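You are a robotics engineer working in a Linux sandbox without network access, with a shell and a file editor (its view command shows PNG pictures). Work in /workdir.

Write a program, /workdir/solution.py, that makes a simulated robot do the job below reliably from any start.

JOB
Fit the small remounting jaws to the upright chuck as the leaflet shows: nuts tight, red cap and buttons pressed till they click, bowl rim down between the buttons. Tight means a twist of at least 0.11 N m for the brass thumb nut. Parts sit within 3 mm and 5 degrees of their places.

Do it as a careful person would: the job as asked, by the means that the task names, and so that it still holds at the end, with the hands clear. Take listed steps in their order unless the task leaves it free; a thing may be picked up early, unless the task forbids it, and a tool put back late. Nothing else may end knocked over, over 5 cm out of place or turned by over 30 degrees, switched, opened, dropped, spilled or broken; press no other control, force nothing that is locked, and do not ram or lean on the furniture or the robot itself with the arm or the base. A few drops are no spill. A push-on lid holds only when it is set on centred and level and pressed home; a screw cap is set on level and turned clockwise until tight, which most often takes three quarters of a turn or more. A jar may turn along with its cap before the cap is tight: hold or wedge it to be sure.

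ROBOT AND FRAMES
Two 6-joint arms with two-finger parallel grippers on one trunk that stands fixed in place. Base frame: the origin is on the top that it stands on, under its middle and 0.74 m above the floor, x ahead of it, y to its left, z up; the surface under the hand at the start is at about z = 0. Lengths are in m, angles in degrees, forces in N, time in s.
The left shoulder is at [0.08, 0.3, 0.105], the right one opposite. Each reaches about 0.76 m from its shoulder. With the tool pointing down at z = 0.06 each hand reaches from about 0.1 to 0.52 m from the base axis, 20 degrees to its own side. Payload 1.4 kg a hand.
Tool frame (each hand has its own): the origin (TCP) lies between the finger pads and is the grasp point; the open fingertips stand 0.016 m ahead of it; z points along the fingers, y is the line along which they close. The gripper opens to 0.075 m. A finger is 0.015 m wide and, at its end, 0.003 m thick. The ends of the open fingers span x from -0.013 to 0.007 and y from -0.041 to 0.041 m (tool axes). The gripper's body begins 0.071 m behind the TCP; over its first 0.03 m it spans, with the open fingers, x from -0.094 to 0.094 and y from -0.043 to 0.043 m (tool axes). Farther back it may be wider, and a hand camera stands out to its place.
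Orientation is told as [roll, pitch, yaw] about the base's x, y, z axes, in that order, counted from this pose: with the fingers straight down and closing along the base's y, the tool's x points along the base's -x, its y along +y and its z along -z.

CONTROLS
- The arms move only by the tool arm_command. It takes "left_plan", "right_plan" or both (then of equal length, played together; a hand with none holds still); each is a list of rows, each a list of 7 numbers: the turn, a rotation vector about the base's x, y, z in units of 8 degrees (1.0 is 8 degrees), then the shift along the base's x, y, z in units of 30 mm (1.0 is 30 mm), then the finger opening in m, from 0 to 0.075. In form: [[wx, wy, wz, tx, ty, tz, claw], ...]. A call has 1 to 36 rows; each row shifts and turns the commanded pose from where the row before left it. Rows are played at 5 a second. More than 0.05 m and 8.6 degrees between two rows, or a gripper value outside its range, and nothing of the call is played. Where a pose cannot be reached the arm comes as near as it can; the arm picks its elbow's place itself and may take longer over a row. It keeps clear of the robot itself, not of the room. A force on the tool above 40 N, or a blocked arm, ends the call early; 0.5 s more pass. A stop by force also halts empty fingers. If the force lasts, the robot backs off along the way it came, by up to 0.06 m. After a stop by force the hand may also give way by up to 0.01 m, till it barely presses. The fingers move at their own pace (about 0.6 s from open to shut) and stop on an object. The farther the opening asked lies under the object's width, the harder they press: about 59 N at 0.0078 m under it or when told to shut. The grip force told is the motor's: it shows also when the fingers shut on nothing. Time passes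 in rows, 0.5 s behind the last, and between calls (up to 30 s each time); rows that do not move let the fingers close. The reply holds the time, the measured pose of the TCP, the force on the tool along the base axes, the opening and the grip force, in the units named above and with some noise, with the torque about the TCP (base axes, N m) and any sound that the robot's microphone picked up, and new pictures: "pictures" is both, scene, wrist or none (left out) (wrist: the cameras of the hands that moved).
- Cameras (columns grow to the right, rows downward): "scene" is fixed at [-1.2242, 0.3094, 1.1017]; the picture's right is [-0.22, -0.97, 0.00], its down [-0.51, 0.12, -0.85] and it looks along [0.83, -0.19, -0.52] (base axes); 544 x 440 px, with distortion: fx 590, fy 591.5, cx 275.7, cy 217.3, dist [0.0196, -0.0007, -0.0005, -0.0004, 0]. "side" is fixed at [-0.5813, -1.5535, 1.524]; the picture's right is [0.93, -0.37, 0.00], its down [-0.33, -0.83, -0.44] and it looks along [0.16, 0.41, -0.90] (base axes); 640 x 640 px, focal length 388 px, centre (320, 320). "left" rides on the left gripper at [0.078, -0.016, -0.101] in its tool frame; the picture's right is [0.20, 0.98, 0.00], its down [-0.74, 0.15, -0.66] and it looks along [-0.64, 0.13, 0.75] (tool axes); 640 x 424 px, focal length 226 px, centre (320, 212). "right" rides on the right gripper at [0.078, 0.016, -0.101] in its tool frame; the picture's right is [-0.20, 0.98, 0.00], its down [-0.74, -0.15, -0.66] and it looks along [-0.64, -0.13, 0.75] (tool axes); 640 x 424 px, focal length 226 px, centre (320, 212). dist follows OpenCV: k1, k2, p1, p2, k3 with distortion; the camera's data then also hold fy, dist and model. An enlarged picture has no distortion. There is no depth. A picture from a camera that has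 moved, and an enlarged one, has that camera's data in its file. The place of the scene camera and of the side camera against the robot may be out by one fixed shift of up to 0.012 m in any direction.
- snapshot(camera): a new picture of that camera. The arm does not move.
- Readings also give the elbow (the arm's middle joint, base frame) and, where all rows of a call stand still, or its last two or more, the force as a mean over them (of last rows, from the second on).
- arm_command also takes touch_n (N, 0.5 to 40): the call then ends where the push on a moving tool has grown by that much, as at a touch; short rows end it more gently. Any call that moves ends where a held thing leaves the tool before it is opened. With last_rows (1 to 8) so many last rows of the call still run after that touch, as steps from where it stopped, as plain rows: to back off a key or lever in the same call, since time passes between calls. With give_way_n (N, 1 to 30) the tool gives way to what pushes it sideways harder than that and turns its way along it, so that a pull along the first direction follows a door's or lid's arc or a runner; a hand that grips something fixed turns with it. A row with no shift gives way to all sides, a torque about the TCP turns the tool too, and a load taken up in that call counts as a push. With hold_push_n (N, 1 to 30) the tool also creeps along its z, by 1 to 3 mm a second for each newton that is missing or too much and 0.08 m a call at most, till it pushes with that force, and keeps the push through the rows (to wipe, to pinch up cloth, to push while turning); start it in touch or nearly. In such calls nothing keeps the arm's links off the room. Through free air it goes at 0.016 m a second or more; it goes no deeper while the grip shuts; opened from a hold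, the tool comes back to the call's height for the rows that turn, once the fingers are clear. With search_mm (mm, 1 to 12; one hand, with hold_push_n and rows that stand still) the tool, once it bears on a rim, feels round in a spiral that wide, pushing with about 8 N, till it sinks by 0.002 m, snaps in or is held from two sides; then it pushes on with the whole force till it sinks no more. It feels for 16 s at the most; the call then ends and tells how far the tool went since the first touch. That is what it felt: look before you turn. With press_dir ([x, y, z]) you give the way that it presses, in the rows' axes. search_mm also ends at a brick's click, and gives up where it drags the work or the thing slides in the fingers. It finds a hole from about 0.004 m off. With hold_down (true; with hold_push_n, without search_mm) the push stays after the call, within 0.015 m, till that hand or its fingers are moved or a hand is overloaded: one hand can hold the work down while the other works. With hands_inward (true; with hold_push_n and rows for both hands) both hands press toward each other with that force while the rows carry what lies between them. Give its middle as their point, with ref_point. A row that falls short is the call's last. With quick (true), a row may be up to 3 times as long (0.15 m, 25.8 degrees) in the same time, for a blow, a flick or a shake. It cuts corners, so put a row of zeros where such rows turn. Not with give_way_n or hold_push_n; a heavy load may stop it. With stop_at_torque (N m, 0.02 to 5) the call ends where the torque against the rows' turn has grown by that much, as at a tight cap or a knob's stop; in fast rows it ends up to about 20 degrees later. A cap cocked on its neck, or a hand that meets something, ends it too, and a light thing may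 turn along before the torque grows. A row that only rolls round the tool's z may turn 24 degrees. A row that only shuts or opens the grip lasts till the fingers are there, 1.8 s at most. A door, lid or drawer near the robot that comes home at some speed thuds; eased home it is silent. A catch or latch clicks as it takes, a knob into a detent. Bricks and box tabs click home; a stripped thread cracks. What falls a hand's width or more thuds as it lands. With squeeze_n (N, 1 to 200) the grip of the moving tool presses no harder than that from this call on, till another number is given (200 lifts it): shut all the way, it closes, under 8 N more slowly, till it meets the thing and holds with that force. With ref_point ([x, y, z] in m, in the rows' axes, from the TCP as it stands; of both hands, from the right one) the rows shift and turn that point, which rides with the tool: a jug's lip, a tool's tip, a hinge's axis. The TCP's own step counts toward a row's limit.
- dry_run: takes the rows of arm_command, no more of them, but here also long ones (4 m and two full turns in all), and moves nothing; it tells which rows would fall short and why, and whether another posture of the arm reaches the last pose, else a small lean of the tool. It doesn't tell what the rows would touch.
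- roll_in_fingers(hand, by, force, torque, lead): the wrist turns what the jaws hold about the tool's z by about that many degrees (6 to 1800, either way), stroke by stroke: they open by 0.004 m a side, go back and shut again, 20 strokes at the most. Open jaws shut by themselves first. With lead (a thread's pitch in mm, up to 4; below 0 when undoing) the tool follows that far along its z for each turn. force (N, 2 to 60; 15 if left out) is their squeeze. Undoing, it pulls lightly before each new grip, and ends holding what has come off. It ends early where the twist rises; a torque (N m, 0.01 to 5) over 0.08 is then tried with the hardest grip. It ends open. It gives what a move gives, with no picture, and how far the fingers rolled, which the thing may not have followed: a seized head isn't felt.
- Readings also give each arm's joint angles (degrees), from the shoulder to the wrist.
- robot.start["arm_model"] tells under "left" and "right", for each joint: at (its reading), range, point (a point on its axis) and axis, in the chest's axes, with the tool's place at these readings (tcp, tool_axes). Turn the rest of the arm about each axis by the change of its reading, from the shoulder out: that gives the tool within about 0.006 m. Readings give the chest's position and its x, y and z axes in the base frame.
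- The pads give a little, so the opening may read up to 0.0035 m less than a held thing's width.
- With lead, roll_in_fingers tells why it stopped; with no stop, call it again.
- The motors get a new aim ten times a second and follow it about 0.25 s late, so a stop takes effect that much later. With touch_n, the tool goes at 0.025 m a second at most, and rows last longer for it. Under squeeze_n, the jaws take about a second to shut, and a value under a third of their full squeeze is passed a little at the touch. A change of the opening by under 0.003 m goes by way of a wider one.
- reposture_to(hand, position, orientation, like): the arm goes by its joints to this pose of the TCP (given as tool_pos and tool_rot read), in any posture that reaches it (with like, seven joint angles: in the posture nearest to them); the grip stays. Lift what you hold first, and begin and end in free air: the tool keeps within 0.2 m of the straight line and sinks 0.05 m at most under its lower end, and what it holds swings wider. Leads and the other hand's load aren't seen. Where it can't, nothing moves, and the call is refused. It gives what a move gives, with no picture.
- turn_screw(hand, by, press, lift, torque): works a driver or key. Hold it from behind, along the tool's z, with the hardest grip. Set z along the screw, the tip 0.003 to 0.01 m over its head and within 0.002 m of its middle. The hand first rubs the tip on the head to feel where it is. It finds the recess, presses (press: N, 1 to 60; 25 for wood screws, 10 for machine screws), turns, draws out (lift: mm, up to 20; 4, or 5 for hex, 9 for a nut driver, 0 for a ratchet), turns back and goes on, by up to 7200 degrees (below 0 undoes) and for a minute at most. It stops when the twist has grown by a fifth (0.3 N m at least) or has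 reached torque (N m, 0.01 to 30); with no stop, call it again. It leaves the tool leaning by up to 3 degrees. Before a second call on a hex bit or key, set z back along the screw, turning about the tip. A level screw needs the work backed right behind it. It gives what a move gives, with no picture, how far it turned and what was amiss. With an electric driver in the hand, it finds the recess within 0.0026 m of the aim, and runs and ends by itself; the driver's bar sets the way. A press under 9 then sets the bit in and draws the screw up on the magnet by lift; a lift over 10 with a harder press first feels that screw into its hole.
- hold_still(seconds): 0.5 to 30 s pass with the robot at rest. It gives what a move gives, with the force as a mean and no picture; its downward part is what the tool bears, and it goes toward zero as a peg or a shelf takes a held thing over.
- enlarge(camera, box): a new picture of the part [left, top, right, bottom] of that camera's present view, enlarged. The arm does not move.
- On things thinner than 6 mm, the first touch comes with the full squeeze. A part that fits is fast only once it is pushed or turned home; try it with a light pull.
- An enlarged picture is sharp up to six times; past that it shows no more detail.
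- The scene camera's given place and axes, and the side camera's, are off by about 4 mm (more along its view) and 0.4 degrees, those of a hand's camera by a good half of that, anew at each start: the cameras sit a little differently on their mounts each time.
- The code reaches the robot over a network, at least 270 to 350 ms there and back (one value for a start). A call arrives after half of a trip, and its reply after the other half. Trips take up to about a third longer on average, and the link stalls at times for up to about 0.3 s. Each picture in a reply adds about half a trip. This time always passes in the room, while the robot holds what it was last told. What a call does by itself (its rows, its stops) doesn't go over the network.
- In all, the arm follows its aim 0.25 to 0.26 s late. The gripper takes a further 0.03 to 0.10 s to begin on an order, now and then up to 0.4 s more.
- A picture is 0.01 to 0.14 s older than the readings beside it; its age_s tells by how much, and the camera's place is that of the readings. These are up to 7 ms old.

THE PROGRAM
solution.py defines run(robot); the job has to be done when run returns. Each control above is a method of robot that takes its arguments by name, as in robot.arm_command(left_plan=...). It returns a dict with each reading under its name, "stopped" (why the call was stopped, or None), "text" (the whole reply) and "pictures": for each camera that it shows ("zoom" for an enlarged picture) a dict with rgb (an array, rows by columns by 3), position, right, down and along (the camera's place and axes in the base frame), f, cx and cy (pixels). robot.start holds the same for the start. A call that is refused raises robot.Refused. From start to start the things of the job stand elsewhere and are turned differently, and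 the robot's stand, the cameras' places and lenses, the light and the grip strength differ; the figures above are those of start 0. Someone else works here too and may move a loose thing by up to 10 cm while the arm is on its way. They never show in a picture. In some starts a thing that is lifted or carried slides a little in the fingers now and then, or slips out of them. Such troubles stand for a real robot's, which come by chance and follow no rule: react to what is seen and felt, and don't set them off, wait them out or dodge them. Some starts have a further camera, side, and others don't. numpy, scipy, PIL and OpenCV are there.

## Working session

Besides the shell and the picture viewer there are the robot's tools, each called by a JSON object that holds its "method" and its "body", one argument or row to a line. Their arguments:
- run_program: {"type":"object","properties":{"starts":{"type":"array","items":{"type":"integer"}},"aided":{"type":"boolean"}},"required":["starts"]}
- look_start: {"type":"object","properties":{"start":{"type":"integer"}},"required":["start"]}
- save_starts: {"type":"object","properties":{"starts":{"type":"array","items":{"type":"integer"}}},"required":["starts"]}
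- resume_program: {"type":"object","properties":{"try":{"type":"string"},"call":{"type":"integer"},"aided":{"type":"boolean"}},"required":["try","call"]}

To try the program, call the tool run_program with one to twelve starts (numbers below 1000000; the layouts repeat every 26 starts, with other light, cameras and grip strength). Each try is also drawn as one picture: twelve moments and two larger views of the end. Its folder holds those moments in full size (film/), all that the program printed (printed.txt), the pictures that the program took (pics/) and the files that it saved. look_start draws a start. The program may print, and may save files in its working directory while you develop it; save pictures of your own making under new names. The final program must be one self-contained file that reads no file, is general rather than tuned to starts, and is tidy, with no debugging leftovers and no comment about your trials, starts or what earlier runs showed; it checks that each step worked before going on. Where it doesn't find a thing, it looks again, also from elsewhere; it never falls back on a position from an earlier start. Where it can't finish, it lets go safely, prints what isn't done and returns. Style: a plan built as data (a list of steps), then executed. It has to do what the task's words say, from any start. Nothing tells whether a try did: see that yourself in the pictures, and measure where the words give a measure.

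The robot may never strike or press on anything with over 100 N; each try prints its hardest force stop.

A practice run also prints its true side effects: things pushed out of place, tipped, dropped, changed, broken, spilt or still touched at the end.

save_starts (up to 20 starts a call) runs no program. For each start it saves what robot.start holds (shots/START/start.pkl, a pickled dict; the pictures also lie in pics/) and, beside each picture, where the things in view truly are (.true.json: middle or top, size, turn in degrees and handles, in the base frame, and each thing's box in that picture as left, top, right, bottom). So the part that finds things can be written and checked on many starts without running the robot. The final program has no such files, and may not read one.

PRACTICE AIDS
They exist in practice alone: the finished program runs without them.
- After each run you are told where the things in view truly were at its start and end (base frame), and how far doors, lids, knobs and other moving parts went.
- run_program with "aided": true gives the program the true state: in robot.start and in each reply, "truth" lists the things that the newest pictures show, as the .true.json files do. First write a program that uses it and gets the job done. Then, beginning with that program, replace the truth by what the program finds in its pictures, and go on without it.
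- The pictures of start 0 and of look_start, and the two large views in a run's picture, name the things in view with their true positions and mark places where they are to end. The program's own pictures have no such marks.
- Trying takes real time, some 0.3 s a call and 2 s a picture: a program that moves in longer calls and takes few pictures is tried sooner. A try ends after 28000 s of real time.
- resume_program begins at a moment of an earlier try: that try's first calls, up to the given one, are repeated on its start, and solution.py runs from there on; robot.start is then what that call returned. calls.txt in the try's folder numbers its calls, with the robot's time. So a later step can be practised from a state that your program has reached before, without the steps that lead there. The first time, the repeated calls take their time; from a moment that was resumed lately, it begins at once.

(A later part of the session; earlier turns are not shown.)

```bash
cd /workdir && wc -l src/*.py && cat src/d_hand.py
```

```text
  181 src/a_core.py
  244 src/b_shapes.py
  252 src/c_vision.py
  278 src/d_hand.py
  229 src/e_world.py
  255 src/f_routes.py
  402 src/g_skills.py
   40 src/h_plan.py
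 1881 total
# ---------------------------------------------------------------- the hands

class Trouble(Exception):
    """Something did not work out, and is worth another try."""


class GiveUp(Exception):
    """The job can't be finished."""


ROW_SHIFT, ROW_TURN, MOST_ROWS, WIDE_OPEN = 40 * MM, 8.2 * DEG, 36, 75 * MM
JOINT_LAG = np.array([0.25, 0.6, 0.5, 0.55, 0.45, 0.4]) * DEG
JOINT_PLAY = np.array([0.35, 0.02, 0.02, 0.2, 0.17, 0.15]) * DEG
JOINT_STIFFNESS = np.array([80, 80, 80, 10, 10, 10])
ROCKING = np.outer([1.2, -1.05, 0.9, -0.8, 0.7, -0.6, 0.5, -0.4, 0.3, -0.2, 0.0], [0.5, 1, -1, 1, 0.9, 0.8]) * DEG

# An arm errs by its joints' zeros, their sag, its foot's place and its tool's place,
# and by some more that holds only near one posture.
PASSING_ERROR = np.r_[JOINT_PLAY / 2, sizes(0.3, 1.0)]
ARM_ERROR = np.r_[np.full(6, 1.8 * DEG), np.full(3, 0.5 * DEG), sizes(0.5, 4), sizes(0.3, 1.2), PASSING_ERROR]


class Errors:
    """A Kalman filter for how far each tool lies from its reading and each thing from its known place."""

    def __init__(self):
        self.owners, self.state, self.spread = [], np.zeros(0), np.zeros((0, 0))

    def add(self, owner, doubt):
        self.owners += [owner] * len(doubt)
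        self.state = np.r_[self.state, 0 * doubt]
        self.spread = block_diag(self.spread, np.diag(doubt ** 2))

    def entries(self, owner):
        return np.flatnonzero([o is owner for o in self.owners])

    def remove(self, owner):
        kept = np.flatnonzero([o is not owner for o in self.owners])
        self.owners = [self.owners[i] for i in kept]
        self.state, self.spread = self.state[kept], self.spread[np.ix_(kept, kept)]

    def loosen(self, entries, doubt):
        self.spread[entries, entries] += doubt ** 2

    def fade(self, entries, keep, doubt):
        self.state[entries] *= keep
        self.spread[entries] *= keep[:, None]
        self.spread[:, entries] *= keep
        self.loosen(entries, np.sqrt(1 - keep ** 2) * doubt)

    def learn(self, effect, prior, found):
        gain = self.spread @ effect.T @ np.linalg.inv(prior)
        self.state += gain @ found.change
        self.spread += gain @ (found.spread - prior) @ gain.T
        self.spread = (self.spread + self.spread.T) / 2


class Hand:
    """One arm. Poses are true poses, unless they are called read or aim."""

    def __init__(self, robot, name, errors, both):
        self.robot, self.name, self.errors, self.both = robot, name, errors, both
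        errors.add(self, ARM_ERROR)
        self.entries = errors.entries(self)
        points = np.array(robot.start["arm_model"][name]["point"])
        self.foot = np.r_[points[0, :2], points[1, 2]] + robot.start["chest position"]
        self.mount = nominal_camera(name)
        self.claw, self.green, self.clicked = WIDE_OPEN, None, False
        self.held, self.held_first, self.firm = None, None, True
        self.q = np.zeros(6)
        self.take_in(robot.start)
        self.aim = self.read
        self.lead = np.array([-JOINT_LAG, JOINT_LAG])

    def take_in(self, reply):
        self.read = shift(*reply[self.name + "_tool_pos"])
        self.read[:3, :3] = Rotation.from_euler("xyz", reply[self.name + "_tool_rot"], degrees=True).as_matrix()
        self.read = self.read @ DOWN
        self.opening, self.squeeze = reply[self.name + "_opening"], reply[self.name + "_finger_force"]
        self.force = reply[self.name + "_force"]
        self.clicked |= bool(re.search(r"heard.*(snap|click)", reply["text"]))
        before, self.q = self.q, joint_angles(self.foot, self.read)
        turns = abs(self.q - before)
        keep = np.exp(-np.r_[turns / JOINT_PLAY / 2 + 0.1, np.full(6, norm(turns) / (60 * DEG))])
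        self.errors.fade(self.entries[-len(keep):], keep, PASSING_ERROR)
        self.pictures = [Picture(p) for camera, p in reply.get("pictures", {}).items() if camera == self.name]
        return reply

    def effect(self, T):
        """How each of the arm's errors turns and shifts the tool at this pose."""
        J = jacobian(self.foot, joint_angles(self.foot, T))
        sag = J[:, 1:4] * (-J[5, 1:4] / 0.3 - [1, 0.9, 0])
        return np.c_[J, sag, lever(T[:3, 3] - self.foot), np.kron(np.eye(2), T[:3, :3]), J, np.eye(6)]

    @property
    def tool(self):
        return moved(self.read, self.effect(self.read) @ self.errors.state[self.entries])

    @property
    def camera(self):
        return self.tool @ self.mount

    def reading_at(self, pose):
        T = pose
        for _ in range(4):
            T = moved(pose, -self.effect(T) @ self.errors.state[self.entries])
        return T

    def angles_at(self, pose):
        return joint_angles(self.foot, self.reading_at(pose))

    def rough_angles(self, poses):
        """As angles_at, for many poses at once, from the main errors alone."""
        state = self.errors.state[self.entries]
        return joint_angles(self.foot + state[12:15], poses @ inv(twist(state[15:21]))) - state[:6]

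    def body(self):
        """The gripper and what it holds."""
        tool = self.tool
        return [thing.within(tool) for thing in gripper(self.opening) + [self.held] * bool(self.held)]

    def rows(self, aims):
        steps = [gap(A, B) for A, B in zip([self.aim] + aims, aims)]
        return [[float(v) for v in np.r_[step[:3] / (8 * DEG), step[3:] / (30 * MM), self.claw]] for step in steps]

    def rehearse(self, aims, last):
        """Makes sure that the robot would let the tool go through these aims and on to the last."""
        aims = aims[::-(len(aims) // (MOST_ROWS - 1) + 1)][::-1] + [last]
        if "would fall short" in self.robot.dry_run(**{self.name + "_plan": self.rows(aims)})["text"]:
            raise Trouble(f"the {self.name} hand can't get there")

    def play(self, aims, pictures="none", **options):
        """Sends the tool through these aims, or as near to them as its joints allow."""
        path, pace = [self.aim], 3.05 if options.get("quick") else 1.03
        for q in np.clip(joint_angles(self.foot, np.array(aims)), JOINT_LOW, JOINT_HIGH):
            path += self.line(path[-1], tool_pose(self.foot, q), ROW_SHIFT * pace, ROW_TURN * pace)
        rows, self.aim = self.rows(path[1:]), path[-1]
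        while rows:
            rows, plan = rows[MOST_ROWS:], {self.name + "_plan": rows[:MOST_ROWS]}
            reply = self.take_in(self.robot.arm_command(**plan, pictures="none" if rows else pictures, **options))
            if reply["stopped"] or "out of reach" in reply["text"]:
                self.halted(reply)
                reason = reply["stopped"] or "out of reach"
                if self.held or not re.search("left the tool|torque", reason):
                    raise Trouble(f"the {self.name} hand stopped: {reason}")
                break
        return reply

    def halted(self, reply):
        """After a stop, the robot aims both hands at where they are."""
        for hand in self.both:
            if hand is not self:
                hand.take_in(reply)
            hand.aim = hand.read

    @staticmethod
    def line(start, end, step=ROW_SHIFT, angle=ROW_TURN):
        change = gap(start, end)
        count = int(max(1, np.ceil(norm(change[3:]) / step), np.ceil(norm(change[:3]) / angle)))
        return [moved(start, change * (i + 1) / count) for i in range(count)]

    def swing(self, start, end):
        """Aims from one pose to another along which all joints turn evenly."""
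        a, b = (joint_angles(self.foot, T) for T in (start, end))
        for count in itertools.count(1):
            aims = [start] + [tool_pose(self.foot, a + (b - a) * i / count) for i in range(1, count)] + [end]
            steps = np.array([gap(A, B) for A, B in zip(aims, aims[1:])])
            if norm(steps[:, :3], axis=1).max() < ROW_TURN and norm(steps[:, 3:], axis=1).max() < ROW_SHIFT:
                return aims[1:]
            if count > 100:
                raise Trouble(f"the {self.name} hand can't reach that far")

    def settle(self, aims, **options):
        """Ends these aims by rocking every joint less and less, which frees it from its friction."""
        q = joint_angles(self.foot, aims[-1])
        self.play(aims + [tool_pose(self.foot, q + turns) for turns in ROCKING], **options)
        if abs(q - self.q).max() > 3 * DEG:
            if norm(self.force) > 4:
                raise Trouble(f"the {self.name} hand is held back")
            self.aim, q = self.read, self.q
        self.lead = q - self.q + [-JOINT_LAG, JOINT_LAG]

    def drive(self, path, **options):
        """Turns the joints through these angles, leading each by as much as it is known to trail."""
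        way = np.sign(path[-1] - self.q) * (abs(path[-1] - self.q) > 0.03 * DEG)
        lead = self.lead.mean(0) + way * (self.lead[1] - self.lead[0]) / 2
        aims = [tool_pose(self.foot, q + lead) for q in path]
        self.play(aims + aims[-1:], **options)
        return way

    def steer(self, path, **options):
        """As drive, through free air: how far each joint then trails is kept for the next move."""
        way = self.drive(path, **options)
        for j in np.flatnonzero(way):
            self.lead[int(way[j] > 0), j] += 0.7 * np.clip(path[-1][j] - self.q[j], -0.4 * DEG, 0.4 * DEG)

    def straight(self, pose, step=12 * MM):
        """Joint angles along a straight line to the pose. The last step is taken slowly."""
        poses = [self.read] + self.line(self.read, self.reading_at(pose), step)
        return [joint_angles(self.foot, T) for T in poses[1:-1] + self.line(poses[-2], poses[-1], step / 3)]

    def beyond(self, pose, force):
        """The aim at which the tool, if it is held at this pose, pushes straight down with this force."""
        q = self.angles_at(pose)
        return tool_pose(self.foot, q + self.lead.mean(0) - jacobian(self.foot, q)[5] * force / JOINT_STIFFNESS)

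    def press(self, pose, force, **options):
        aims = self.line(self.aim, self.beyond(pose, force), 6 * MM)
        return self.play(aims + aims[-1:] * 2, **options)

    def follow(self, poses, force, **options):
        aims = [self.beyond(pose, force) for pose in poses]
        return self.play(aims + aims[-1:], **options)

    def relax(self, **options):
        """Stops pushing."""
        self.play(self.line(self.aim, tool_pose(self.foot, self.q + self.lead.mean(0)), 15 * MM), **options)

    def grip(self, claw, **options):
        """Opens or shuts the fingers, and waits till they have got there or press on something."""
        self.claw = claw
        for _ in range(4):
            before = self.opening
            self.play([self.aim] * 2, **options)
            pressing = claw == 0 and self.squeeze > 25
            if pressing or abs(self.opening - claw) < 2 * MM or abs(self.opening - before) < 0.5 * MM:
                break

    def see(self, points=None):
        """Makes sure of a picture, and adds an enlarged one of these points."""
        if not self.pictures:
            self.pictures = [Picture(self.robot.snapshot(camera=self.name)["pictures"][self.name])]
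        if points is not None:
            picture = self.pictures[0]
            pixels = np.clip(picture.project(self.camera, points), 0, picture.size)
            low, high = pixels.min(0), pixels.max(0)
            half = picture.size * np.clip(((high - low + 24) / picture.size).max(), 1 / 5, 0.6) / 2
            middle = np.clip((low + high) / 2, half, picture.size - half)
            frame = [int(v) for v in np.r_[middle - half, middle + half]]
            self.pictures.append(Picture(self.robot.enlarge(camera=self.name, box=frame)["pictures"]["zoom"]))

    def set_camera(self):
        """Finds where the camera sits on the gripper from how the fingers show."""
        self.see(carry(self.tool, box((-40, 10), (-50, 50), (-30, 15))))
        found = fit(self.pictures, self.mount, gripper(self.claw)[:2], [], shift(*self.mount[:3, 3]),
                    np.diag(sizes(0.05, 2.5) ** 2), (7, 5, 4, 2.5, 1.5, 0.8, 0.6))
        if found.quality > 0.5:
            self.mount = moved(self.mount, -found.change)
        return found.quality > 0.5

    def check_hold(self):
        """Finds how the held part sits in the fingers: as it was taken, or else as it has slid since."""
        shape = self.held.shape
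        if self.opening < HANDLING[shape].width - 5 * MM:
            raise Trouble(f"a {shape.name} has left the fingers")
        self.see()
        part, fingers = Thing(shape, self.held_first), gripper(self.opening)
        pivot, firm = shift(z=8 * MM) @ turn(0, 90 * DEG), sizes([0.3, 0.3, 1.5], [0.7, 0.7, 0.5])
        found = fit(self.pictures, self.mount, [part], fingers, pivot, np.diag(firm ** 2), FINE_REACHES)
        slid = False
        for extent, angle in ((6 * MM, 20), (12 * MM, 52)):
            if found.quality < 0.6 or norm(found.change / firm) > 3 and not slid:
                start = scan(self.pictures[-1], self.mount, [part], fingers, pivot, extent, 1.5 * MM,
                             np.arange(-angle, angle + 1, 4) * DEG)
                loose = sizes([1, 1, angle / 2], [extent / MM, extent / MM, 0.7])
                second = fit(self.pictures, self.mount, [part], fingers, pivot, np.diag(loose ** 2),
                             FINE_REACHES, start)
                if second.quality > found.quality + 0.08:
                    found, slid = second, True
        self.firm = found.quality > 0.35
        if not self.firm:
            raise Trouble(f"a {shape.name} doesn't show in the fingers as it should")
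        self.held.pose = pivot @ twist(found.change) @ inv(pivot) @ part.pose
        self.held_first = self.held.pose if slid else self.held_first
        if slid and abs(found.change[2]) > 8 * DEG:
            raise Trouble(f"a {shape.name} has turned in the fingers")
```

```bash
cd /workdir && cat src/g_skills.py
```

```text
# ---------------------------------------------------------------- what the hands do

SURVEY = {"left": [[-25, 12, -17, -16, 0, 9], [3, -9, -5, -15, -5, 91], [-14, -14, 5, -11, -4, 110],
                   [-46, -14, 6, -12, -3, 42]],
          "right": [[-6, -7, -3, -9, 3, -61], [37, -22, 3, -11, 7, -87], [43, -17, 16, -8, 0, 8],
                    [-13, -19, 17, -8, 1, -23]]}
SPOTS = box((150, 330, 500), np.arange(-700, 701, 200), [0])
PECKS = np.array([[0, 0], [0, 0], [1, 0], [-1, 0], [0, 1], [0, -1], [2, 0], [-2, 0]]) * 0.9 * MM
THREAD_START, PITCH = 6 * MM, 1 * MM
NUT_SQUEEZE, NUT_OPEN, SNUG, TIGHT = 50, 40 * MM, 0.12, 0.17
PATIENCE = 25
DETOUR_COSTS = (40, 40, 50, 70, 100, 140, 190)


class Fitter:
    def __init__(self, robot):
        self.world = World(robot)
        self.refusal = robot.Refused
        self.goal = None

    # -- getting about

    def lifted(self, hand, pose, floor):
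        """The pose raised till hand and load are above the floor, leaning outward as far as the arm then needs."""
        points = hand_points(hand.claw)
        if hand.held:
            points = np.vstack([points, carry(hand.held.pose, hand.held.shape.points)])
        outward = np.cross(unit((pose[:3, 3] - hand.foot) * [1, 1, 0]), [0, 0, 1])
        options = [moved(pose, np.r_[outward * pitch * DEG, 0, 0, 0]) for pitch in range(0, 48, 3)]
        options = np.array([raised(T, max(floor - carry(T, points)[:, 2].min(), 0)) for T in options])
        return options[np.minimum(joint_room(hand.rough_angles(options)), DEG).argmax()]

    def way(self, hand, pose):
        """Aims that lead up, over everything on the table and down to the pose."""
        floor = max(self.world.relief().values.max(), CHUCK_TOP + STUD_HEIGHT) + 22 * MM
        floor += 40 * MM * (not hand.firm)
        start, end = (self.lifted(hand, T, floor) for T in (hand.tool, pose))
        middle = tool_pose(hand.foot, hand.rough_angles(np.array([start, end])).mean(0))
        middle[:3, 3] = (start[:3, 3] + end[:3, 3]) / 2
        farthest_back = min(*hand.rough_angles(np.array([start, end]))[:, 1], -12 * DEG)
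        while apart(middle[:3, 3], hand.foot) < 0.2 or hand.rough_angles(middle)[1] < farthest_back:
            middle[:2, 3] += 10 * MM * unit(middle[:2, 3] - hand.foot[:2])
        start, middle, end, pose = map(hand.reading_at, (start, self.lifted(hand, middle, floor), end, pose))
        return (hand.line(hand.aim, start, 25 * MM) + [start] + hand.swing(start, middle) + hand.swing(middle, end)
                + [end] + hand.line(end, pose, 25 * MM))

    def park(self, hand):
        if abs(hand.q - PARKED).max() > 10 * DEG:
            hand.play(self.way(hand, tool_pose(hand.foot, PARKED)))

    def clear_for(self, hand):
        for other in self.world.hands:
            if other is not hand:
                self.park(other)

    def visit(self, hand, pose):
        """Goes to the pose and takes stock from there."""
        self.goal, hand.claw = (hand, hand.angles_at(pose)), WIDE_OPEN
        self.clear_for(hand)
        aims = self.way(hand, pose)
        hand.play(aims + aims[-1:] * 2, pictures="wrist")
        self.world.take_stock(hand)

    def hover(self, hand, pose, height):
        """Comes to rest over the pose, if the way down to it is open too, and takes a picture."""
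        self.goal = hand, hand.angles_at(pose)
        self.clear_for(hand)
        aims = self.way(hand, self.lifted(hand, raised(pose, height), 0))
        inward = unit((hand.foot - pose[:3, 3]) * [1, 1, 0]) * 4 * MM
        hand.rehearse(aims, hand.reading_at(shift(*inward) @ pose))
        hand.settle(aims, pictures="wrist")

    def rise(self, hand, height, **options):
        hand.steer(hand.straight(self.lifted(hand, raised(hand.tool, height), 0)), **options)

    def approach(self, hand, pose):
        """Brings the open fingers from near by to the pose."""
        for allowance in (1, 1, 1.2, 1.5, 2, 2.5):
            if norm(gap(hand.tool, pose) / sizes(3, [2.5, 2.5, 1.2])) < allowance:
                return
            hand.steer(hand.straight(pose))
        raise Trouble(f"the {hand.name} hand doesn't get to its place")

    # -- finding things

    def survey(self):
        for hand in self.world.hands:
            hand.set_camera()
            self.world.take_stock(hand)
        for hand, pose in self.lookouts():
            self.attempt(self.visit, hand, pose)
        for shape in STOCK:
            self.search(shape)

    def lookouts(self):
        return [(hand, tool_pose(hand.foot, np.array(angles) * DEG))
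                for hand in self.world.hands for angles in SURVEY[hand.name]]

    def search(self, shape):
        """Looks round till no part of this shape is missing: where one was last known, then all over."""
        world = self.world
        if shape in SMALL:
            self.search(BOARD)
        spots = [world.last_seen[shape]] if shape in world.last_seen else []
        spots += [board.centre for board in world.all_of(BOARD) if shape in SMALL]
        near = (Planner(world).view(spot, side * DEG) for spot in spots for side in (0, 80, -80))
        middle = np.mean(spots or [thing.centre for thing in world.things] or [SPOTS.mean(0)], axis=0)
        far = (Planner(world).view(spot, 0) for spot in sorted(SPOTS, key=lambda spot: apart(spot, middle)))
        views = itertools.chain(near, far, self.lookouts())
        while world.missing(shape) > 0:
            hand, pose = next(views, (None, NEVER))
            if pose is NEVER:
                raise GiveUp(f"a {shape.name} is nowhere to be seen")
            if hand and not hand.held:
                self.attempt(self.visit, hand, pose)

    def sight(self, hand, thing, stray):
        """Fits a loose thing and what stands round it. What is not where it was is forgotten."""
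        world = self.world
        hand.see(carry(thing.pose, thing.shape.points))
        boards = [board for board in world.all_of(BOARD) if world.on(board, thing)]
        lost = [board for board in boards if not world.look(hand, board, stray / 2)]
        if not world.look(hand, thing, stray):
            for gone in {thing, *lost, *(t for board in lost for t in world.things if world.on(board, t))}:
                world.remove(gone)
            world.take_stock(hand)
            raise Trouble(f"a {thing.shape.name} is not where it was")
        near = [t for t in world.things if t.shape in SMALL and t is not thing and world.in_view(hand, t)]
        for other in sorted(near, key=lambda t: apart(t.centre, thing.centre))[:4 * bool(boards)]:
            world.look(hand, other, 0.1 * MM, least=0.65)

    # -- taking and putting

    def pick(self, hand, thing, grip):
        world, how = self.world, HANDLING[thing.shape]
        planned = thing.pose
        hand.claw = min(how.width + GRIP_ROOM, WIDE_OPEN)
        self.hover(hand, thing.pose @ grip, 30 * MM)
        self.sight(hand, thing, 2 * MM)
        if norm(gap(planned @ grip, thing.pose @ grip) / sizes(8, 20)) > 1:
            raise Trouble(f"a {thing.shape.name} has been moved")
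        self.approach(hand, thing.pose @ grip)
        hand.grip(0, squeeze_n=200, pictures="wrist")
        if abs(hand.opening - how.width) > 4 * MM:
            raise Trouble(f"the fingers missed a {thing.shape.name}")
        hand.see(carry(thing.pose, thing.shape.points))
        seen = world.look(hand, thing, 1 * MM, fewest=10)
        hand.held_first = inv(hand.tool) @ thing.pose
        if not seen:
            hand.held_first = shift(y=-carry(hand.held_first, grip[:3, 3])[1]) @ hand.held_first
        hand.held = Thing(thing.shape, hand.held_first)
        hand.firm = apart(grip[:3, 3], thing.shape.middle) <= FIRM_OVERHANG
        world.remove(thing)
        self.rise(hand, 18 * MM)

    def shove(self, thing):
        """Pushes a part that is hard to take along the table, if there is a way. It is then to be found anew."""
        on_table = carry(thing.pose, thing.shape.points)[:, 2].min() < 8 * MM and thing.centre[2] < BOARD_TOP
        plan = on_table and Planner(self.world).shove(thing)
        if not plan:
            return False
        hand, first, last = plan
        planned, hand.claw = thing.centre, SHUT
        self.hover(hand, first, 40 * MM)
        self.sight(hand, thing, 2 * MM)
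        if apart(thing.centre, planned) > 12 * MM:
            raise Trouble(f"a {thing.shape.name} has been moved")
        self.approach(hand, shift(*(thing.centre - planned)[:2]) @ first)
        self.world.remove(thing)
        self.world.last_seen[thing.shape] = last[:3, 3] * [1, 1, 0]
        hand.drive(hand.straight(last))
        self.rise(hand, 40 * MM)
        return True

    def take_aim(self, hand, place):
        """Fits the held part and what it is to go on, in one picture."""
        world, shape = self.world, hand.held.shape
        near = shape.middle + box((-22, 22), (-22, 22), (-10, 10))
        hand.see(np.vstack([carry(hand.tool @ hand.held.pose, shape.points), carry(shift(*place.pose[:3, 3]), near)]))
        hand.check_hold()
        if not world.look(hand, world.chuck, least=0.4):
            raise Trouble("the chuck doesn't show as it should")
        if place.part:
            world.measure(hand, place.part, sizes([0.1, 0.1, 0.2], [0.2, 0.2, 0.1]))

    def line_up(self, hand, place, spin, offset):
        """Turns the wrist till the shoulder alone would bring the part onto its mate. Gives the shoulder's turn."""
        how = HANDLING[hand.held.shape]
        for tries_left in range(4, -1, -1):
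            self.take_aim(hand, place)
            seat, part = place.pose @ spin, hand.tool @ hand.held.pose
            lead, mouth = carry(part, how.lead), carry(raised(seat, how.entry), how.lead)
            J = lever(lead - hand.tool[:3, 3]) @ jacobian(hand.foot, hand.q)
            shoulder = (mouth[2] - lead[2]) / J[5, 1]
            aside = carry(turn(2, hand.q[0]), [*offset, 0])
            miss = np.r_[gap(seat, part)[2], (lead + J[3:, 1] * shoulder - mouth - aside)[:2]]
            if norm(miss[1:]) > 20 * MM:
                raise Trouble(f"a {hand.held.shape.name} doesn't get over its place")
            used = slice(0 if len(how.spins) == 1 else 1, 3)
            if not tries_left or norm((miss / [0.7 * DEG, 0.45 * MM, 0.45 * MM])[used]) < 1:
                return np.eye(6)[1] * (shoulder - 3 * MM / J[5, 1])
            turns = np.linalg.solve(J[2:5][used, 3:6 - used.start], miss[used])
            hand.steer([hand.q - np.r_[0, 0, 0, turns, 0][:6]], pictures="wrist")

    def put(self, hand, place):
        """Brings the held part into its place, makes sure that it is in, and lets go."""
        shape, how = hand.held.shape, HANDLING[hand.held.shape]
        spin = how.spins[Planner(self.world).putting_held(hand, place).argmin()]
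        rest = THREAD_START * (shape is NUT)

        def over(height, turned=np.eye(4)):
            return raised(place.pose @ spin @ turned, height) @ inv(hand.held.pose)

        def height():
            return carry(inv(place.pose @ spin) @ hand.tool @ hand.held.pose, how.lead)[2] - how.lead[2] - rest

        def pull(pose):
            hand.press(pose, -5)
            if height() > 3 * MM:
                raise Trouble(f"a {shape.name} doesn't hold in its place")

        self.hover(hand, over(0), how.entry + 18 * MM)
        self.take_aim(hand, place)
        hand.clicked = False
        for offset in PECKS:
            hand.steer(hand.straight(over(how.entry + 5 * MM)), pictures="wrist")
            dip = self.line_up(hand, place, spin, offset)
            hand.drive([hand.q + dip * share for share in (0.4, 0.7, 1)])
            hand.press(over(rest), 3)
            if 3.5 * MM < height() < how.entry - 2 * MM:
                hand.press(over(rest), 7)
            if height() < 3.5 * MM:
                break
            hand.relax()
        else:
            raise Trouble(f"a {shape.name} doesn't go into its place")
        if how.clicks:
            for force in how.push:
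                if not hand.clicked:
                    hand.press(over(0), force)
            if not hand.clicked:
                pull(over(0))
        if rest:
            if height() < -3 * MM:
                self.set_down(hand)
                raise Trouble("a nut doesn't meet its thread")
            hand.follow([over(rest, turned) for turned in FIRST_TURN], 3)
            pull(over(rest, FIRST_TURN[-1]))
        self.let_go(hand)

    def set_down(self, hand):
        """Sets the held part down on bare table, where it can be found and taken anew."""
        pose = Planner(self.world).stopover(hand)
        self.world.last_seen[hand.held.shape] = pose[:3, 3]
        self.hover(hand, pose, 55 * MM)
        self.world.take_bearings(hand)
        hand.press(pose, 3)
        self.let_go(hand)
        self.world.take_stock(hand)

    def let_go(self, hand):
        hand.relax()
        width = HANDLING[hand.held.shape].width
        hand.held, hand.firm = None, True
        hand.grip(min(width + RELEASE_ROOM, WIDE_OPEN))
        self.rise(hand, 30 * MM, pictures="wrist")

    def confirm(self, hand, part):
        """Tells whether the part shows where it was fitted."""
        world, seat = self.world, part.pose
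        hand.see(carry(world.chuck.pose @ seat, part.shape.points))
        world.look(hand, world.chuck, least=0.4)
        if not world.measure(hand, part, sizes(3, 1)):
            return False
        return norm(part.centre - carry(seat, part.shape.middle)) < 3 * MM and lean(part.pose) < 7 * DEG

    def tighten(self, nut):
        """Spins the nut down stroke by stroke, then turns it slowly till it holds against the full twist."""
        world = self.world
        seat = Place(level(*nut.pose[:2, 3], PLY), world.chuck)
        hand, stroke = Planner(world).stroke(seat.pose)
        hand.claw, snug = NUT_OPEN, False
        self.hover(hand, seat.pose @ stroke[0], 25 * MM)
        hand.see(carry(seat.pose, NUT.points))
        if not world.look(hand, world.chuck, least=0.35):
            raise Trouble("the chuck doesn't show as it should")
        for _ in range(int(1.5 * THREAD_START / PITCH * 2 * np.pi / STROKE_STEP / len(stroke)) + 4):
            poses = raised(seat.pose @ stroke, nut.pose[2, 3] - PLY)
            self.approach(hand, poses[0])
            hand.grip(0, squeeze_n=NUT_SQUEEZE)
            if abs(hand.opening - HANDLING[NUT].width) > 3 * MM:
                raise Trouble("the fingers missed a nut")
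            if snug:
                reply = hand.follow(poses[1:6], 1, stop_at_torque=TIGHT)
            else:
                reply = hand.follow(poses[:0:-3][::-1], 1, stop_at_torque=SNUG, quick=True)
            resisted = "torque" in (reply["stopped"] or "")
            reached = np.argmin([norm(gap(pose, hand.tool)[:3]) for pose in poses])
            nut.pose = shift(*nut.pose[:2, 3], max(nut.pose[2, 3] - PITCH * reached * STROKE_STEP / (2 * np.pi), PLY))
            if reply["stopped"]:
                hand.relax()
            hand.grip(NUT_OPEN)
            if snug and resisted:
                break
            snug = resisted
            hand.follow(poses[:max(reached, 1):3][::-1], 0, quick=True)
        else:
            raise Trouble("a nut doesn't get tight")
        self.rise(hand, 30 * MM, pictures="wrist")
        nut.pose = seat.within
        for quarter in world.on_chuck(QUARTER):
            if apart(quarter.centre, nut.centre) < 25 * MM:
                quarter.pose = turn(2, heading(quarter.pose))
        if not self.confirm(hand, nut):
            raise Trouble("a nut isn't down on its quarter")

    # -- the steps of the job

    def attempt(self, action, *arguments):
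        """Tells whether the action ran without trouble."""
        try:
            action(*arguments)
        except (Trouble, self.refusal) as trouble:
            print("Trouble:", trouble)
            self.recover()
            return False
        return True

    def persist(self, action, *arguments):
        if not any(self.attempt(action, *arguments) for _ in range(PATIENCE)):
            raise GiveUp("the trouble doesn't go away")

    def recover(self):
        """Marks the posture that failed, and brings what is known of the fingers up to date."""
        self.world.failures += [self.goal] * bool(self.goal)
        self.goal = None
        for hand in self.world.hands:
            with contextlib.suppress(Trouble):
                hand.relax()
                if hand.held:
                    hand.see(carry(hand.tool @ hand.held.pose, hand.held.shape.points))
                    hand.check_hold()
            if hand.held and hand.opening < HANDLING[hand.held.shape].width - 5 * MM:
                self.world.last_seen[hand.held.shape] = hand.tool[:3, 3] * [1, 1, 0]
                hand.held, hand.firm = None, True
            if not hand.held and hand.claw == 0:
                with contextlib.suppress(Trouble):
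                    hand.grip(min(hand.opening + GRIP_ROOM, WIDE_OPEN))

    def find_all(self):
        self.persist(self.survey)

    def fetch(self, shape, seats):
        """Gets a part into a hand, held so that it can go to one of the seats. Gives the hand and the seat."""
        world = self.world
        for detour in DETOUR_COSTS:
            hand, place = next((hand for hand in world.hands if hand.held), None), None
            if not hand:
                self.search(shape)
                hand, thing, grip, place, strain = Planner(world).route(shape, seats, detour)
                if strain > detour and self.shove(thing):
                    continue
                if strain == NEVER:
                    world.remove(thing)
                    raise Trouble(f"no hand can take a {shape.name}")
                self.pick(hand, thing, grip)
            place = place or Planner(world).seat_for(hand, seats, detour)
            if place:
                return hand, place
            self.set_down(hand)
        raise GiveUp(f"a {shape.name} can't be brought to its place")

    def fill_seat(self, shape, seats):
        """Fits one part, and strikes its seat off the list."""
        world = self.world
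        hand, place = self.fetch(shape, seats)
        self.put(hand, place)
        part = Thing(shape, raised(inv(world.chuck.pose) @ place.pose, THREAD_START * (shape is NUT)))
        world.fitted.append(part)
        if not self.confirm(hand, part) and shape not in SMALL:
            world.fitted.remove(part)
            world.add(part.within(world.chuck.pose), sizes(2, 3))
            raise Trouble(f"a {shape.name} doesn't sit in its place")
        seats.remove(place)

    def fit_parts(self, shape, seats):
        seats = seats(self.world)
        while seats:
            self.persist(self.fill_seat, shape, seats)

    def tighten_nuts(self):
        for nut in self.world.on_chuck(NUT):
            self.persist(self.tighten, nut)

    def stand_clear(self):
        """Puts down what a hand still holds, and takes both hands away."""
        for hand in self.world.hands:
            if hand.held:
                self.set_down(hand)
            self.park(hand)
```

```bash
cd /workdir && cat src/h_plan.py && cat x/dev.py && cat x/e8.py && cat clicks.py && cat build.sh && cat ed.py && grep -n "HANDLING" -A14 src/f_routes.py | head -60
```

```text
# ---------------------------------------------------------------- the job

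def on_chuck(poses):
    return lambda world: [Place(pose, world.chuck) for pose in poses]


def on_quarters(poses):
    return lambda world: [Place(pose, world.chuck, quarter) for quarter in world.on_chuck(QUARTER) for pose in poses]


JAWS = [turn(2, a * DEG) for a in (0, 90, 180, 270)]
STUDS = [jaw @ shift(STUD_RADIUS, 0, PLY) for jaw in JAWS]
OUTERMOST_HOLES = [turn(2, side * BUTTON_ANGLE) @ shift(BUTTON_RADIUS, 0, PLY) for side in (1, -1)]

Step = namedtuple("Step", "words action arguments")
PLAN = [
    Step("find the chuck and all the parts", Fitter.find_all, ()),
    Step("press the red cap into the bore", Fitter.fit_parts, (CAP, on_chuck([shift(z=-BORE_DEPTH)]))),
    Step("set the four quarters on their studs and pins", Fitter.fit_parts, (QUARTER, on_chuck(JAWS))),
    Step("start the four thumb nuts on the studs", Fitter.fit_parts, (NUT, on_chuck(STUDS))),
    Step("screw the nuts tight", Fitter.tighten_nuts, ()),
    Step("press the eight buttons into the outermost holes", Fitter.fit_parts, (BUTTON, on_quarters(OUTERMOST_HOLES))),
    Step("set the bowl rim down between the buttons", Fitter.fit_parts, (BOWL, on_chuck([shift(z=PLY)]))),
]


def run(robot):
    fitter = Fitter(robot)
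    for index, step in enumerate(PLAN):
        try:
            step.action(fitter, *step.arguments)
        except GiveUp as reason:
            print(f"Gave up: {reason}. Not done:", "; ".join(left.words for left in PLAN[index:]))
            break
    else:
        print("All steps are done.")
    try:
        fitter.persist(fitter.stand_clear)
    except GiveUp as reason:
        print(f"The hands aren't clear: {reason}")


# ======== development wrapper (never part of the final program)
import re as _re, pickle as _pk, time as _tm, sys as _sys, os as _os, functools as _ft
from PIL import Image as _Im
np.set_printoptions(precision=2,suppress=True,linewidth=200)
U=np.r_[[DEG]*3,[MM]*3]
class D: t=0;calls=0;robot=None;fit=None;n=0;t0=_tm.time();fitter=None;f=open('log.txt','w');reply=None;verbose=True;pics=0
def L(*a):
    print('%6.1f #%d'%(D.t,D.calls),*a,file=D.f,flush=True)
class Rob:
    def __init__(s,r): s.r=r;s.start=r.start;s.Refused=r.Refused
    def __getattr__(s,n):
        f=getattr(s.r,n)
        def g(**k):
            D.calls+=1;r=f(**k);D.t=r.get('t',D.t);D.pics+=len(r.get('pictures',{}))
            if 't' in r: D.reply=r
            ex=[l for l in r['text'].split('\n') if l.strip() and not _re.match(r'(t|chest \w+|(left|right)_(tool_pos|tool_rot|force|moment|opening|finger_force|joint angles|elbow|mean force)):|.* joints allow|head pan|stops so far',l)]
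            if ex and n not in('enlarge','snapshot') and not (n=='dry_run' and 'would fall' not in r['text']): L('   <<',ex)
            return r
        return g
_SH={id(v):k for k,v in list(globals().items()) if isinstance(v,Shape)}
def dump(name,obj):
    def enc(o,seen):
        if id(o) in seen: return ('ref',id(o))
        if isinstance(o,Shape): return ('shape',_SH[id(o)])
        if isinstance(o,Rob): return ('robot',)
        if isinstance(o,type): return ('raw',Exception)
        if isinstance(o,list): return ('list',[enc(v,seen) for v in o])
        if isinstance(o,tuple): return ('tuple',[enc(v,seen) for v in o])
        if isinstance(o,dict): return ('dict',[(enc(k,seen),enc(v,seen)) for k,v in o.items()])
        if type(o).__name__ in globals() and hasattr(o,'__dict__'):
            seen[id(o)]=o;d=dict(o.__dict__)
            if isinstance(o,Picture): d['rgb']=d['rgb'].astype(np.float16)
            return ('obj',type(o).__name__,id(o),[(k,enc(v,seen)) for k,v in d.items()])
        return ('raw',o)
    _pk.dump(enc(obj,{}),open(name,'wb'))
def load(name,robot=None):
    import __main__
    if not hasattr(__main__,'Refused'): __main__.Refused=Exception
    seen={}
    def dec(e):
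        k=e[0]
        if k=='ref': return seen[e[1]]
        if k=='shape': return globals()[e[1]]
        if k=='robot': return robot
        if k=='list': return [dec(v) for v in e[1]]
        if k=='tuple': return tuple(dec(v) for v in e[1])
        if k=='dict': return {dec(a):dec(b) for a,b in e[1]}
        if k=='obj':
            o=seen[e[2]]=object.__new__(globals()[e[1]])
            for a,v in e[3]: o.__dict__[a]=dec(v)
            if e[1]=='Picture': o.rgb=o.rgb.astype(np.float32)
            return o
        return e[1]
    return dec(_pk.load(open(name,'rb')))
def shot(h,tag):
    w=D.fitter.world
    if not h.pictures: return
    ims=[]
    for p in (h.pictures[0],h.pictures[-1]):
        im=np.clip(p.rgb,0,255).astype(np.uint8).copy()
        th=[t for t in w.everything() if norm(t.centre-h.tool[:3,3])<.25]+h.body()[3:]
        if th:
            e,_=visible_edges(h.camera,th,h.body()[:3])
            for u in p.project(h.camera,e.points):
                if p.inside(u): im[int(round(u[1])):int(round(u[1]))+1+(p.f>300),int(round(u[0])):int(round(u[0]))+1+(p.f>300)]=(255,0,255)
        ims.append(cv2.resize(im,(640,424)) if im.shape[:2]!=(424,640) else im)
    _Im.fromarray(np.hstack(ims)).save('m%04d_%s.jpg'%(D.calls,tag),quality=90)
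_fit0=fit
def fit(*a,**k):
    D.fit=f=_fit0(*a,**k);return f
def F(): return 'q%.2f n%d'%(D.fit.quality,D.fit.count),D.fit.change/U
def hook(cls,name):
    def deco(f):
        old=getattr(cls,name)
        setattr(cls,name,lambda *a,**k:f(old,*a,**k))
    return deco
@hook(World,'look')
def _(old,w,h,t,*a,**k):
    r=old(w,h,t,*a,**k)
    if len(a)<3 and (t.shape not in SMALL or k.get('least')!=.65): L('  look',h.name[0],t.shape.name,r,*F())
    elif len(a)==3 and r: L('  found',t.shape.name,(t.centre/MM).round(),'lean %.0f'%(lean(t.pose)/DEG),*F())
    return r
@hook(World,'measure')
def _(old,w,h,p,*a,**k):
    r=old(w,h,p,*a,**k);L('  measure',p.shape.name,r,*F())
    return r
@hook(Hand,'check_hold')
def _(old,h):
    try: old(h)
    finally: L('  hold',h.firm,*F(),'op',h.opening)
@hook(Hand,'press')
def _(old,h,q,f,**k):
    r=old(h,q,f,**k);L('  press',f,'F',r.get(h.name+'_mean force'),'off',gap(D.place.pose,h.tool@h.held.pose)[[0,1,3,4,5]]/U[[0,1,3,4,5]] if h.held and D.place else gap(q,h.tool)/U);return r
@hook(Hand,'follow')
def _(old,h,poses,f,**k):
    r=old(h,poses,f,**k)
    if f: L('  follow',len(poses),f,'off',gap(poses[-1],h.tool)[2:]/U[2:],'M',r[h.name+'_moment'][2],'op',h.opening,'sq',h.squeeze)
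    return r
@hook(Fitter,'tighten')
def _(old,s,n):
    h,st=Planner(s.world).stroke(s.world.chuck.pose@level(*n.pose[:2,3],PLY));L('TIGHTEN',h.name,len(st)*7.5,'tilt %.0f'%(np.arctan2(-st[0,2,0],-st[0,2,2])/DEG));old(s,n)
@hook(Fitter,'confirm')
def _(old,s,h,p):
    r=old(s,h,p);L('  confirm',p.shape.name,r,(p.pose[:3,3]/MM).round(1),'lean %.1f'%(lean(p.pose)/DEG));shot(h,'put' if r else 'putfail')
    if not r: dump('confirm%04d.pkl'%D.calls,s)
    return r
@hook(Fitter,'take_aim')
def _(old,s,h,pl):
    D.place=pl
    try: old(s,h,pl)
    except Trouble: shot(h,'aimfail');dump('aim%04d.pkl'%D.calls,s);raise
    how=HANDLING[h.held.shape];P=h.tool@h.held.pose
    L('  aim tip',(carry(P,how.lead)-carry(pl.pose,how.lead))/MM,'lean %.1f'%(lean(P)/DEG))
@hook(Fitter,'line_up')
def _(old,s,h,*a):
    D.goal=h.tool
    try: r=old(s,h,*a)
    finally: D.goal=None
    shot(h,'lined')
    if 0: dump('lined%04d.pkl'%D.calls,s)
    return r
@hook(Fitter,'pick')
def _(old,s,h,t,g):
    T=t.pose@g;L('PICK',h.name,t.shape.name,(t.centre/MM).round(),'lean %.0f'%(lean(t.pose)/DEG),'tilt %.0f'%(np.arctan2(-T[2,0],-T[2,2])/DEG),'q',(h.angles_at(T)/DEG).round(),'real %.0f'%(_tm.time()-D.t0))
    try: old(s,h,t,g)
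    except Trouble: shot(h,'pickfail');dump('pick%04d.pkl'%D.calls,s);raise
    L('  held',gap(inv(g),h.held.pose)/U,'op',h.opening)
@hook(Fitter,'put')
def _(old,s,h,pl):
    L('PUT',h.name,(pl.pose[:3,3]/MM).round());D.place=pl;r=old(s,h,pl);L('  put ->',h.clicked);return r
@hook(Fitter,'recover')
def _(old,s):
    L('TROUBLE',_sys.exc_info()[1]);dump('trouble%04d.pkl'%D.calls,s);return old(s)
@hook(Fitter,'fit_parts')
def _(old,s,shape,seats):
    L('STEP',shape.name);dump('step_%s_%d.pkl'%(shape.name,D.calls),s);return old(s,shape,seats)
@hook(Fitter,'tighten_nuts')
def _(old,s):
    L('STEP tighten');dump('step_tighten_%d.pkl'%D.calls,s);return old(s)
PLAN=[Step(p.words,getattr(Fitter,p.action.__name__),p.arguments) for p in PLAN]
@hook(Fitter,'__init__')
def _(old,s,r):
    old(s,r);D.fitter=s
_run=run
def run(robot):
    try: _run(Rob(robot))
    except Exception:
        import traceback;L(traceback.format_exc());print('CRASH',_sys.exc_info()[1])
    finally: L('END real %.0f s, pictures %d'%(_tm.time()-D.t0,D.pics))
@hook(Fitter,'approach')
def _(old,s,h,pose):
    D.goal=pose
    try: return old(s,h,pose)
    finally: D.goal=None
D.goal=None
@hook(Hand,'steer')
def _(old,h,path,**k):
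    q0=h.q
    try: return old(h,path,**k)
    finally:
        if D.goal is not None: L('  steer miss',gap(D.goal,h.tool)/U,'want',(path[-1]-q0)/DEG,'dq',(h.q-path[-1])/DEG,'lead',(joint_angles(h.foot,h.aim)-h.q)/DEG,'F',D.reply.get(h.name+'_force'))
D.place=None
@hook(Fitter,'shove')
def _(old,s,t):
    L('SHOVE',t.shape.name,(t.centre/MM).round());dump('shove%04d.pkl'%D.calls,s);r=old(s,t);L('  shoved',r,s.world.last_seen.get(t.shape));return r
@hook(Fitter,'set_down')
def _(old,s,h):
    D.place=None;L('SET DOWN',h.name,h.held.shape.name,'firm',h.firm);dump('setdown%04d.pkl'%D.calls,s)
    try: return old(s,h)
    finally: shot(h,'setdown')
@hook(Planner,'stopover')
def _(old,s,h):
    T=old(s,h);P=T@h.held.pose;L('  stopover',(P[:3,3]/MM).round(),'lean %.0f'%(lean(P)/DEG),'tilt %.0f'%(np.arctan2(-T[2,0],-T[2,2])/DEG));return T
@hook(World,'how_it_lies')
def _(old,w,h,shape,spot,up):
    r=old(w,h,shape,spot,up);L('  lies?',shape.name,(r[0][:3,3]/MM).round(),'lean %.0f'%(lean(r[0])/DEG));return r
@hook(Fitter,'visit')
def _(old,s,h,pose):
    L('VISIT',h.name,(pose[:3,3]/MM).round(),(h.angles_at(pose)/DEG).round());old(s,h,pose)
    if s.world.last_seen: shot(h,'visit');dump('visit%04d_%s.pkl'%(D.calls,h.name),s)
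def resume(robot,fn):
    R=Rob(robot);f=D.fitter=load('/workdir/runs/'+fn,R);f.refusal=robot.Refused;D.t=robot.start['t']
    for h in f.world.hands: h.both=f.world.hands
    return f
@hook(Hand,'settle')
def _(old,h,aims,**k):
    q=joint_angles(h.foot,aims[-1])
    try: old(h,aims,**k)
    finally:
        if abs(q-h.q).max()>1.5*DEG: L('  SETTLE off',(h.q-q)/DEG,'F',h.force);shot(h,'settle')
def free_seats(w,step):
    shape=PLAN[step].arguments[0]
    return lambda w:[s for s in PLAN[step].arguments[1](w) if all(norm((inv(w.chuck.pose)@s.pose-p.pose)[:2,3 if shape is not QUARTER else 0])>.02 for p in w.on_chuck(shape))]
def run(robot):
    try:
        f=resume(robot,'039_start3/trouble0199.pkl');f.goal=None
        f.fit_parts(QUARTER,free_seats(f.world,2))
    except Exception:
        import traceback;L(traceback.format_exc()[-900:])
    L('END real %.0f s, pictures %d'%(_tm.time()-D.t0,D.pics))
import sys,glob,re,collections
C=collections.Counter()
for fn in sorted(f for a in sys.argv[1:] for f in glob.glob(f'runs/{a}_*/log.txt')):
    shape=None;P=[]
    for l in open(fn):
        if ' PICK ' in l: shape=l.split()[4]
        if ' PUT ' in l: P=[];at=l.strip()
        if ' press ' in l: P.append(l.split()[3])
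        if 'put ->' in l and shape in('cap','button'):
            k=(shape,l.split()[-1],P[-1]);C[k]+=1
            if k[1]=='False' or int(P[-1])>14: print(fn[5:-8],at,P)
print(sorted(C.items()))
#!/bin/bash
# usage: build.sh extra files...
cd /workdir; cat src/[a-h]_*.py "$@" > solution.py; python3 -m py_compile solution.py
def sub(fn,a,b):
    fn=fn if '/' in fn else __import__('glob').glob('/workdir/src/%s_*.py'%fn)[0]
    s=open(fn).read();assert s.count(a)==1,(fn,a,s.count(a));open(fn,'w').write(s.replace(a,b))
def between(fn,a,b,new):
    fn=fn if '/' in fn else __import__('glob').glob('/workdir/src/%s_*.py'%fn)[0]
    s=open(fn).read();assert s.count(a)==1,(fn,a,s.count(a));i=s.index(a);j=s.index(b,i) if b else len(s);open(fn,'w').write(s[:i]+new+s[j:])
19:HANDLING = {
20-    CAP: Handling(13 * MM, grips(7), ALL_ROUND, 8 * MM, (0, 0, -8 * MM), (9, 14, 20, 27), True),
21-    QUARTER: Handling(59 * MM, ACROSS_QUARTER, np.eye(4)[None], STUD_HEIGHT, (STUD_RADIUS, 0, 0), (), False),
22-    NUT: Handling(21 * MM, grips(5), ALL_ROUND, STUD_HEIGHT - PLY, (0, 0, 0), (), False),
23-    BUTTON: Handling(16.5 * MM, grips(4), ALL_ROUND, 10 * MM, (0, 0, -10 * MM), (9, 14, 20, 27), True),
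24-    BOWL: Handling(43 * MM, grips(56), ALL_ROUND, 16 * MM, (0, 0, 0), (), False),
25-}
26-GRIP_ROOM, RELEASE_ROOM = 16 * MM, 9 * MM
27-FIRM_OVERHANG = 28.5 * MM  # A part that is gripped farther from its middle droops in the fingers.
28-FIRST_TURN, STROKE_STEP = ALL_ROUND[:-7:-1], 7.5 * DEG
29-ALL_LEANS = ALL_ROUND[:, None] @ np.array([turn(1, -tilt * DEG) @ DOWN for tilt in range(-35, 46, 5)])
30-SHOVE, SHUT = 55 * MM, 4 * MM
31-NEVER = 200.0
32-
33-# The robot keeps points inside its fingers, palms and cameras out of these rods (two ends
--
112:        how = HANDLING[thing.shape]
113-        poses = thing.pose @ how.spins[:, None] @ how.grips
114-        return self.costs(hand, poses, min(how.width + GRIP_ROOM, WIDE_OPEN), 12 * MM)
115-
116-    def putting(self, hand, shape, place, grips):
117-        """The cost of each spin and of each of these grips for putting a part in its place."""
118:        how = HANDLING[shape]
119-        costs = self.costs(hand, place.pose @ how.spins[:, None] @ grips, how.width + RELEASE_ROOM, how.entry + 7 * MM,
120-                           12 * how.clicks)
121-        return np.max([np.roll(costs, k, axis=0) for k in range(len(FIRST_TURN) * (shape is NUT) + 1)], axis=0)
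122-
123-    def putting_held(self, hand, place):
124-        return self.putting(hand, hand.held.shape, place, inv(hand.held.pose)[None])
125-
126-    def table(self, shape, things, places):
127-        """The cost for each thing, place, hand and grip. With None for a place, that of the taking alone."""
128:        hands, grips = self.world.hands, HANDLING[shape].grips
129-        overhang = apart(grips[:, :3, 3], shape.middle)
130-        takes = np.array([[self.taking(hand, thing).min(0) for hand in hands] for thing in things])
131-        puts = np.array([[self.putting(hand, shape, place, grips).min(0) + NEVER * (overhang > FIRM_OVERHANG) if place
132-                          else 0 * overhang for hand in hands] for place in places])
133-        return np.minimum(takes[:, None] + puts + (overhang / (22 * MM)) ** 4, NEVER)
134-
135-    def route_of(self, thing, place, costs):
136-        index, grip = np.unravel_index(costs.argmin(), costs.shape)
137:        hand, how = self.world.hands[index], HANDLING[thing.shape]
138-        takes = self.taking(hand, thing)[:, grip]
139-        return Route(hand, thing, how.spins[takes.argmin()] @ how.grips[grip], place, takes.min())
140-
141-    def outlook(self, thing, seat, things, seats):
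142-        """What the other parts would cost once this one is in this seat."""
143-        things, seats = [t for t in things if t is not thing], [s for s in seats if s is not seat]
144-        if not things or not seats:
145-            return 0.0
146-        later = Planner(self.world, self.world.relief(but=thing, plus=[Thing(thing.shape, seat.pose)]))
147-        best = later.table(thing.shape, things, seats).min((2, 3))
148-        return best[linear_sum_assignment(best)].sum()
149-
150-    def route(self, shape, seats, detour):
151-        """The move to a seat that leaves the other parts easiest. Its strain is the cost of the taking.
--
180:        takes = np.array([self.costs(hand, poses, HANDLING[shape].width + GRIP_ROOM, 12 * MM) for hand in hands])
181-        puts = [np.min([self.putting(hand, shape, seat, grips).min(0) for seat in seats], axis=0) for hand in hands]
182-        totals = takes + np.minimum(puts, 20 + askew) + NEVER * (takes == NEVER)
```

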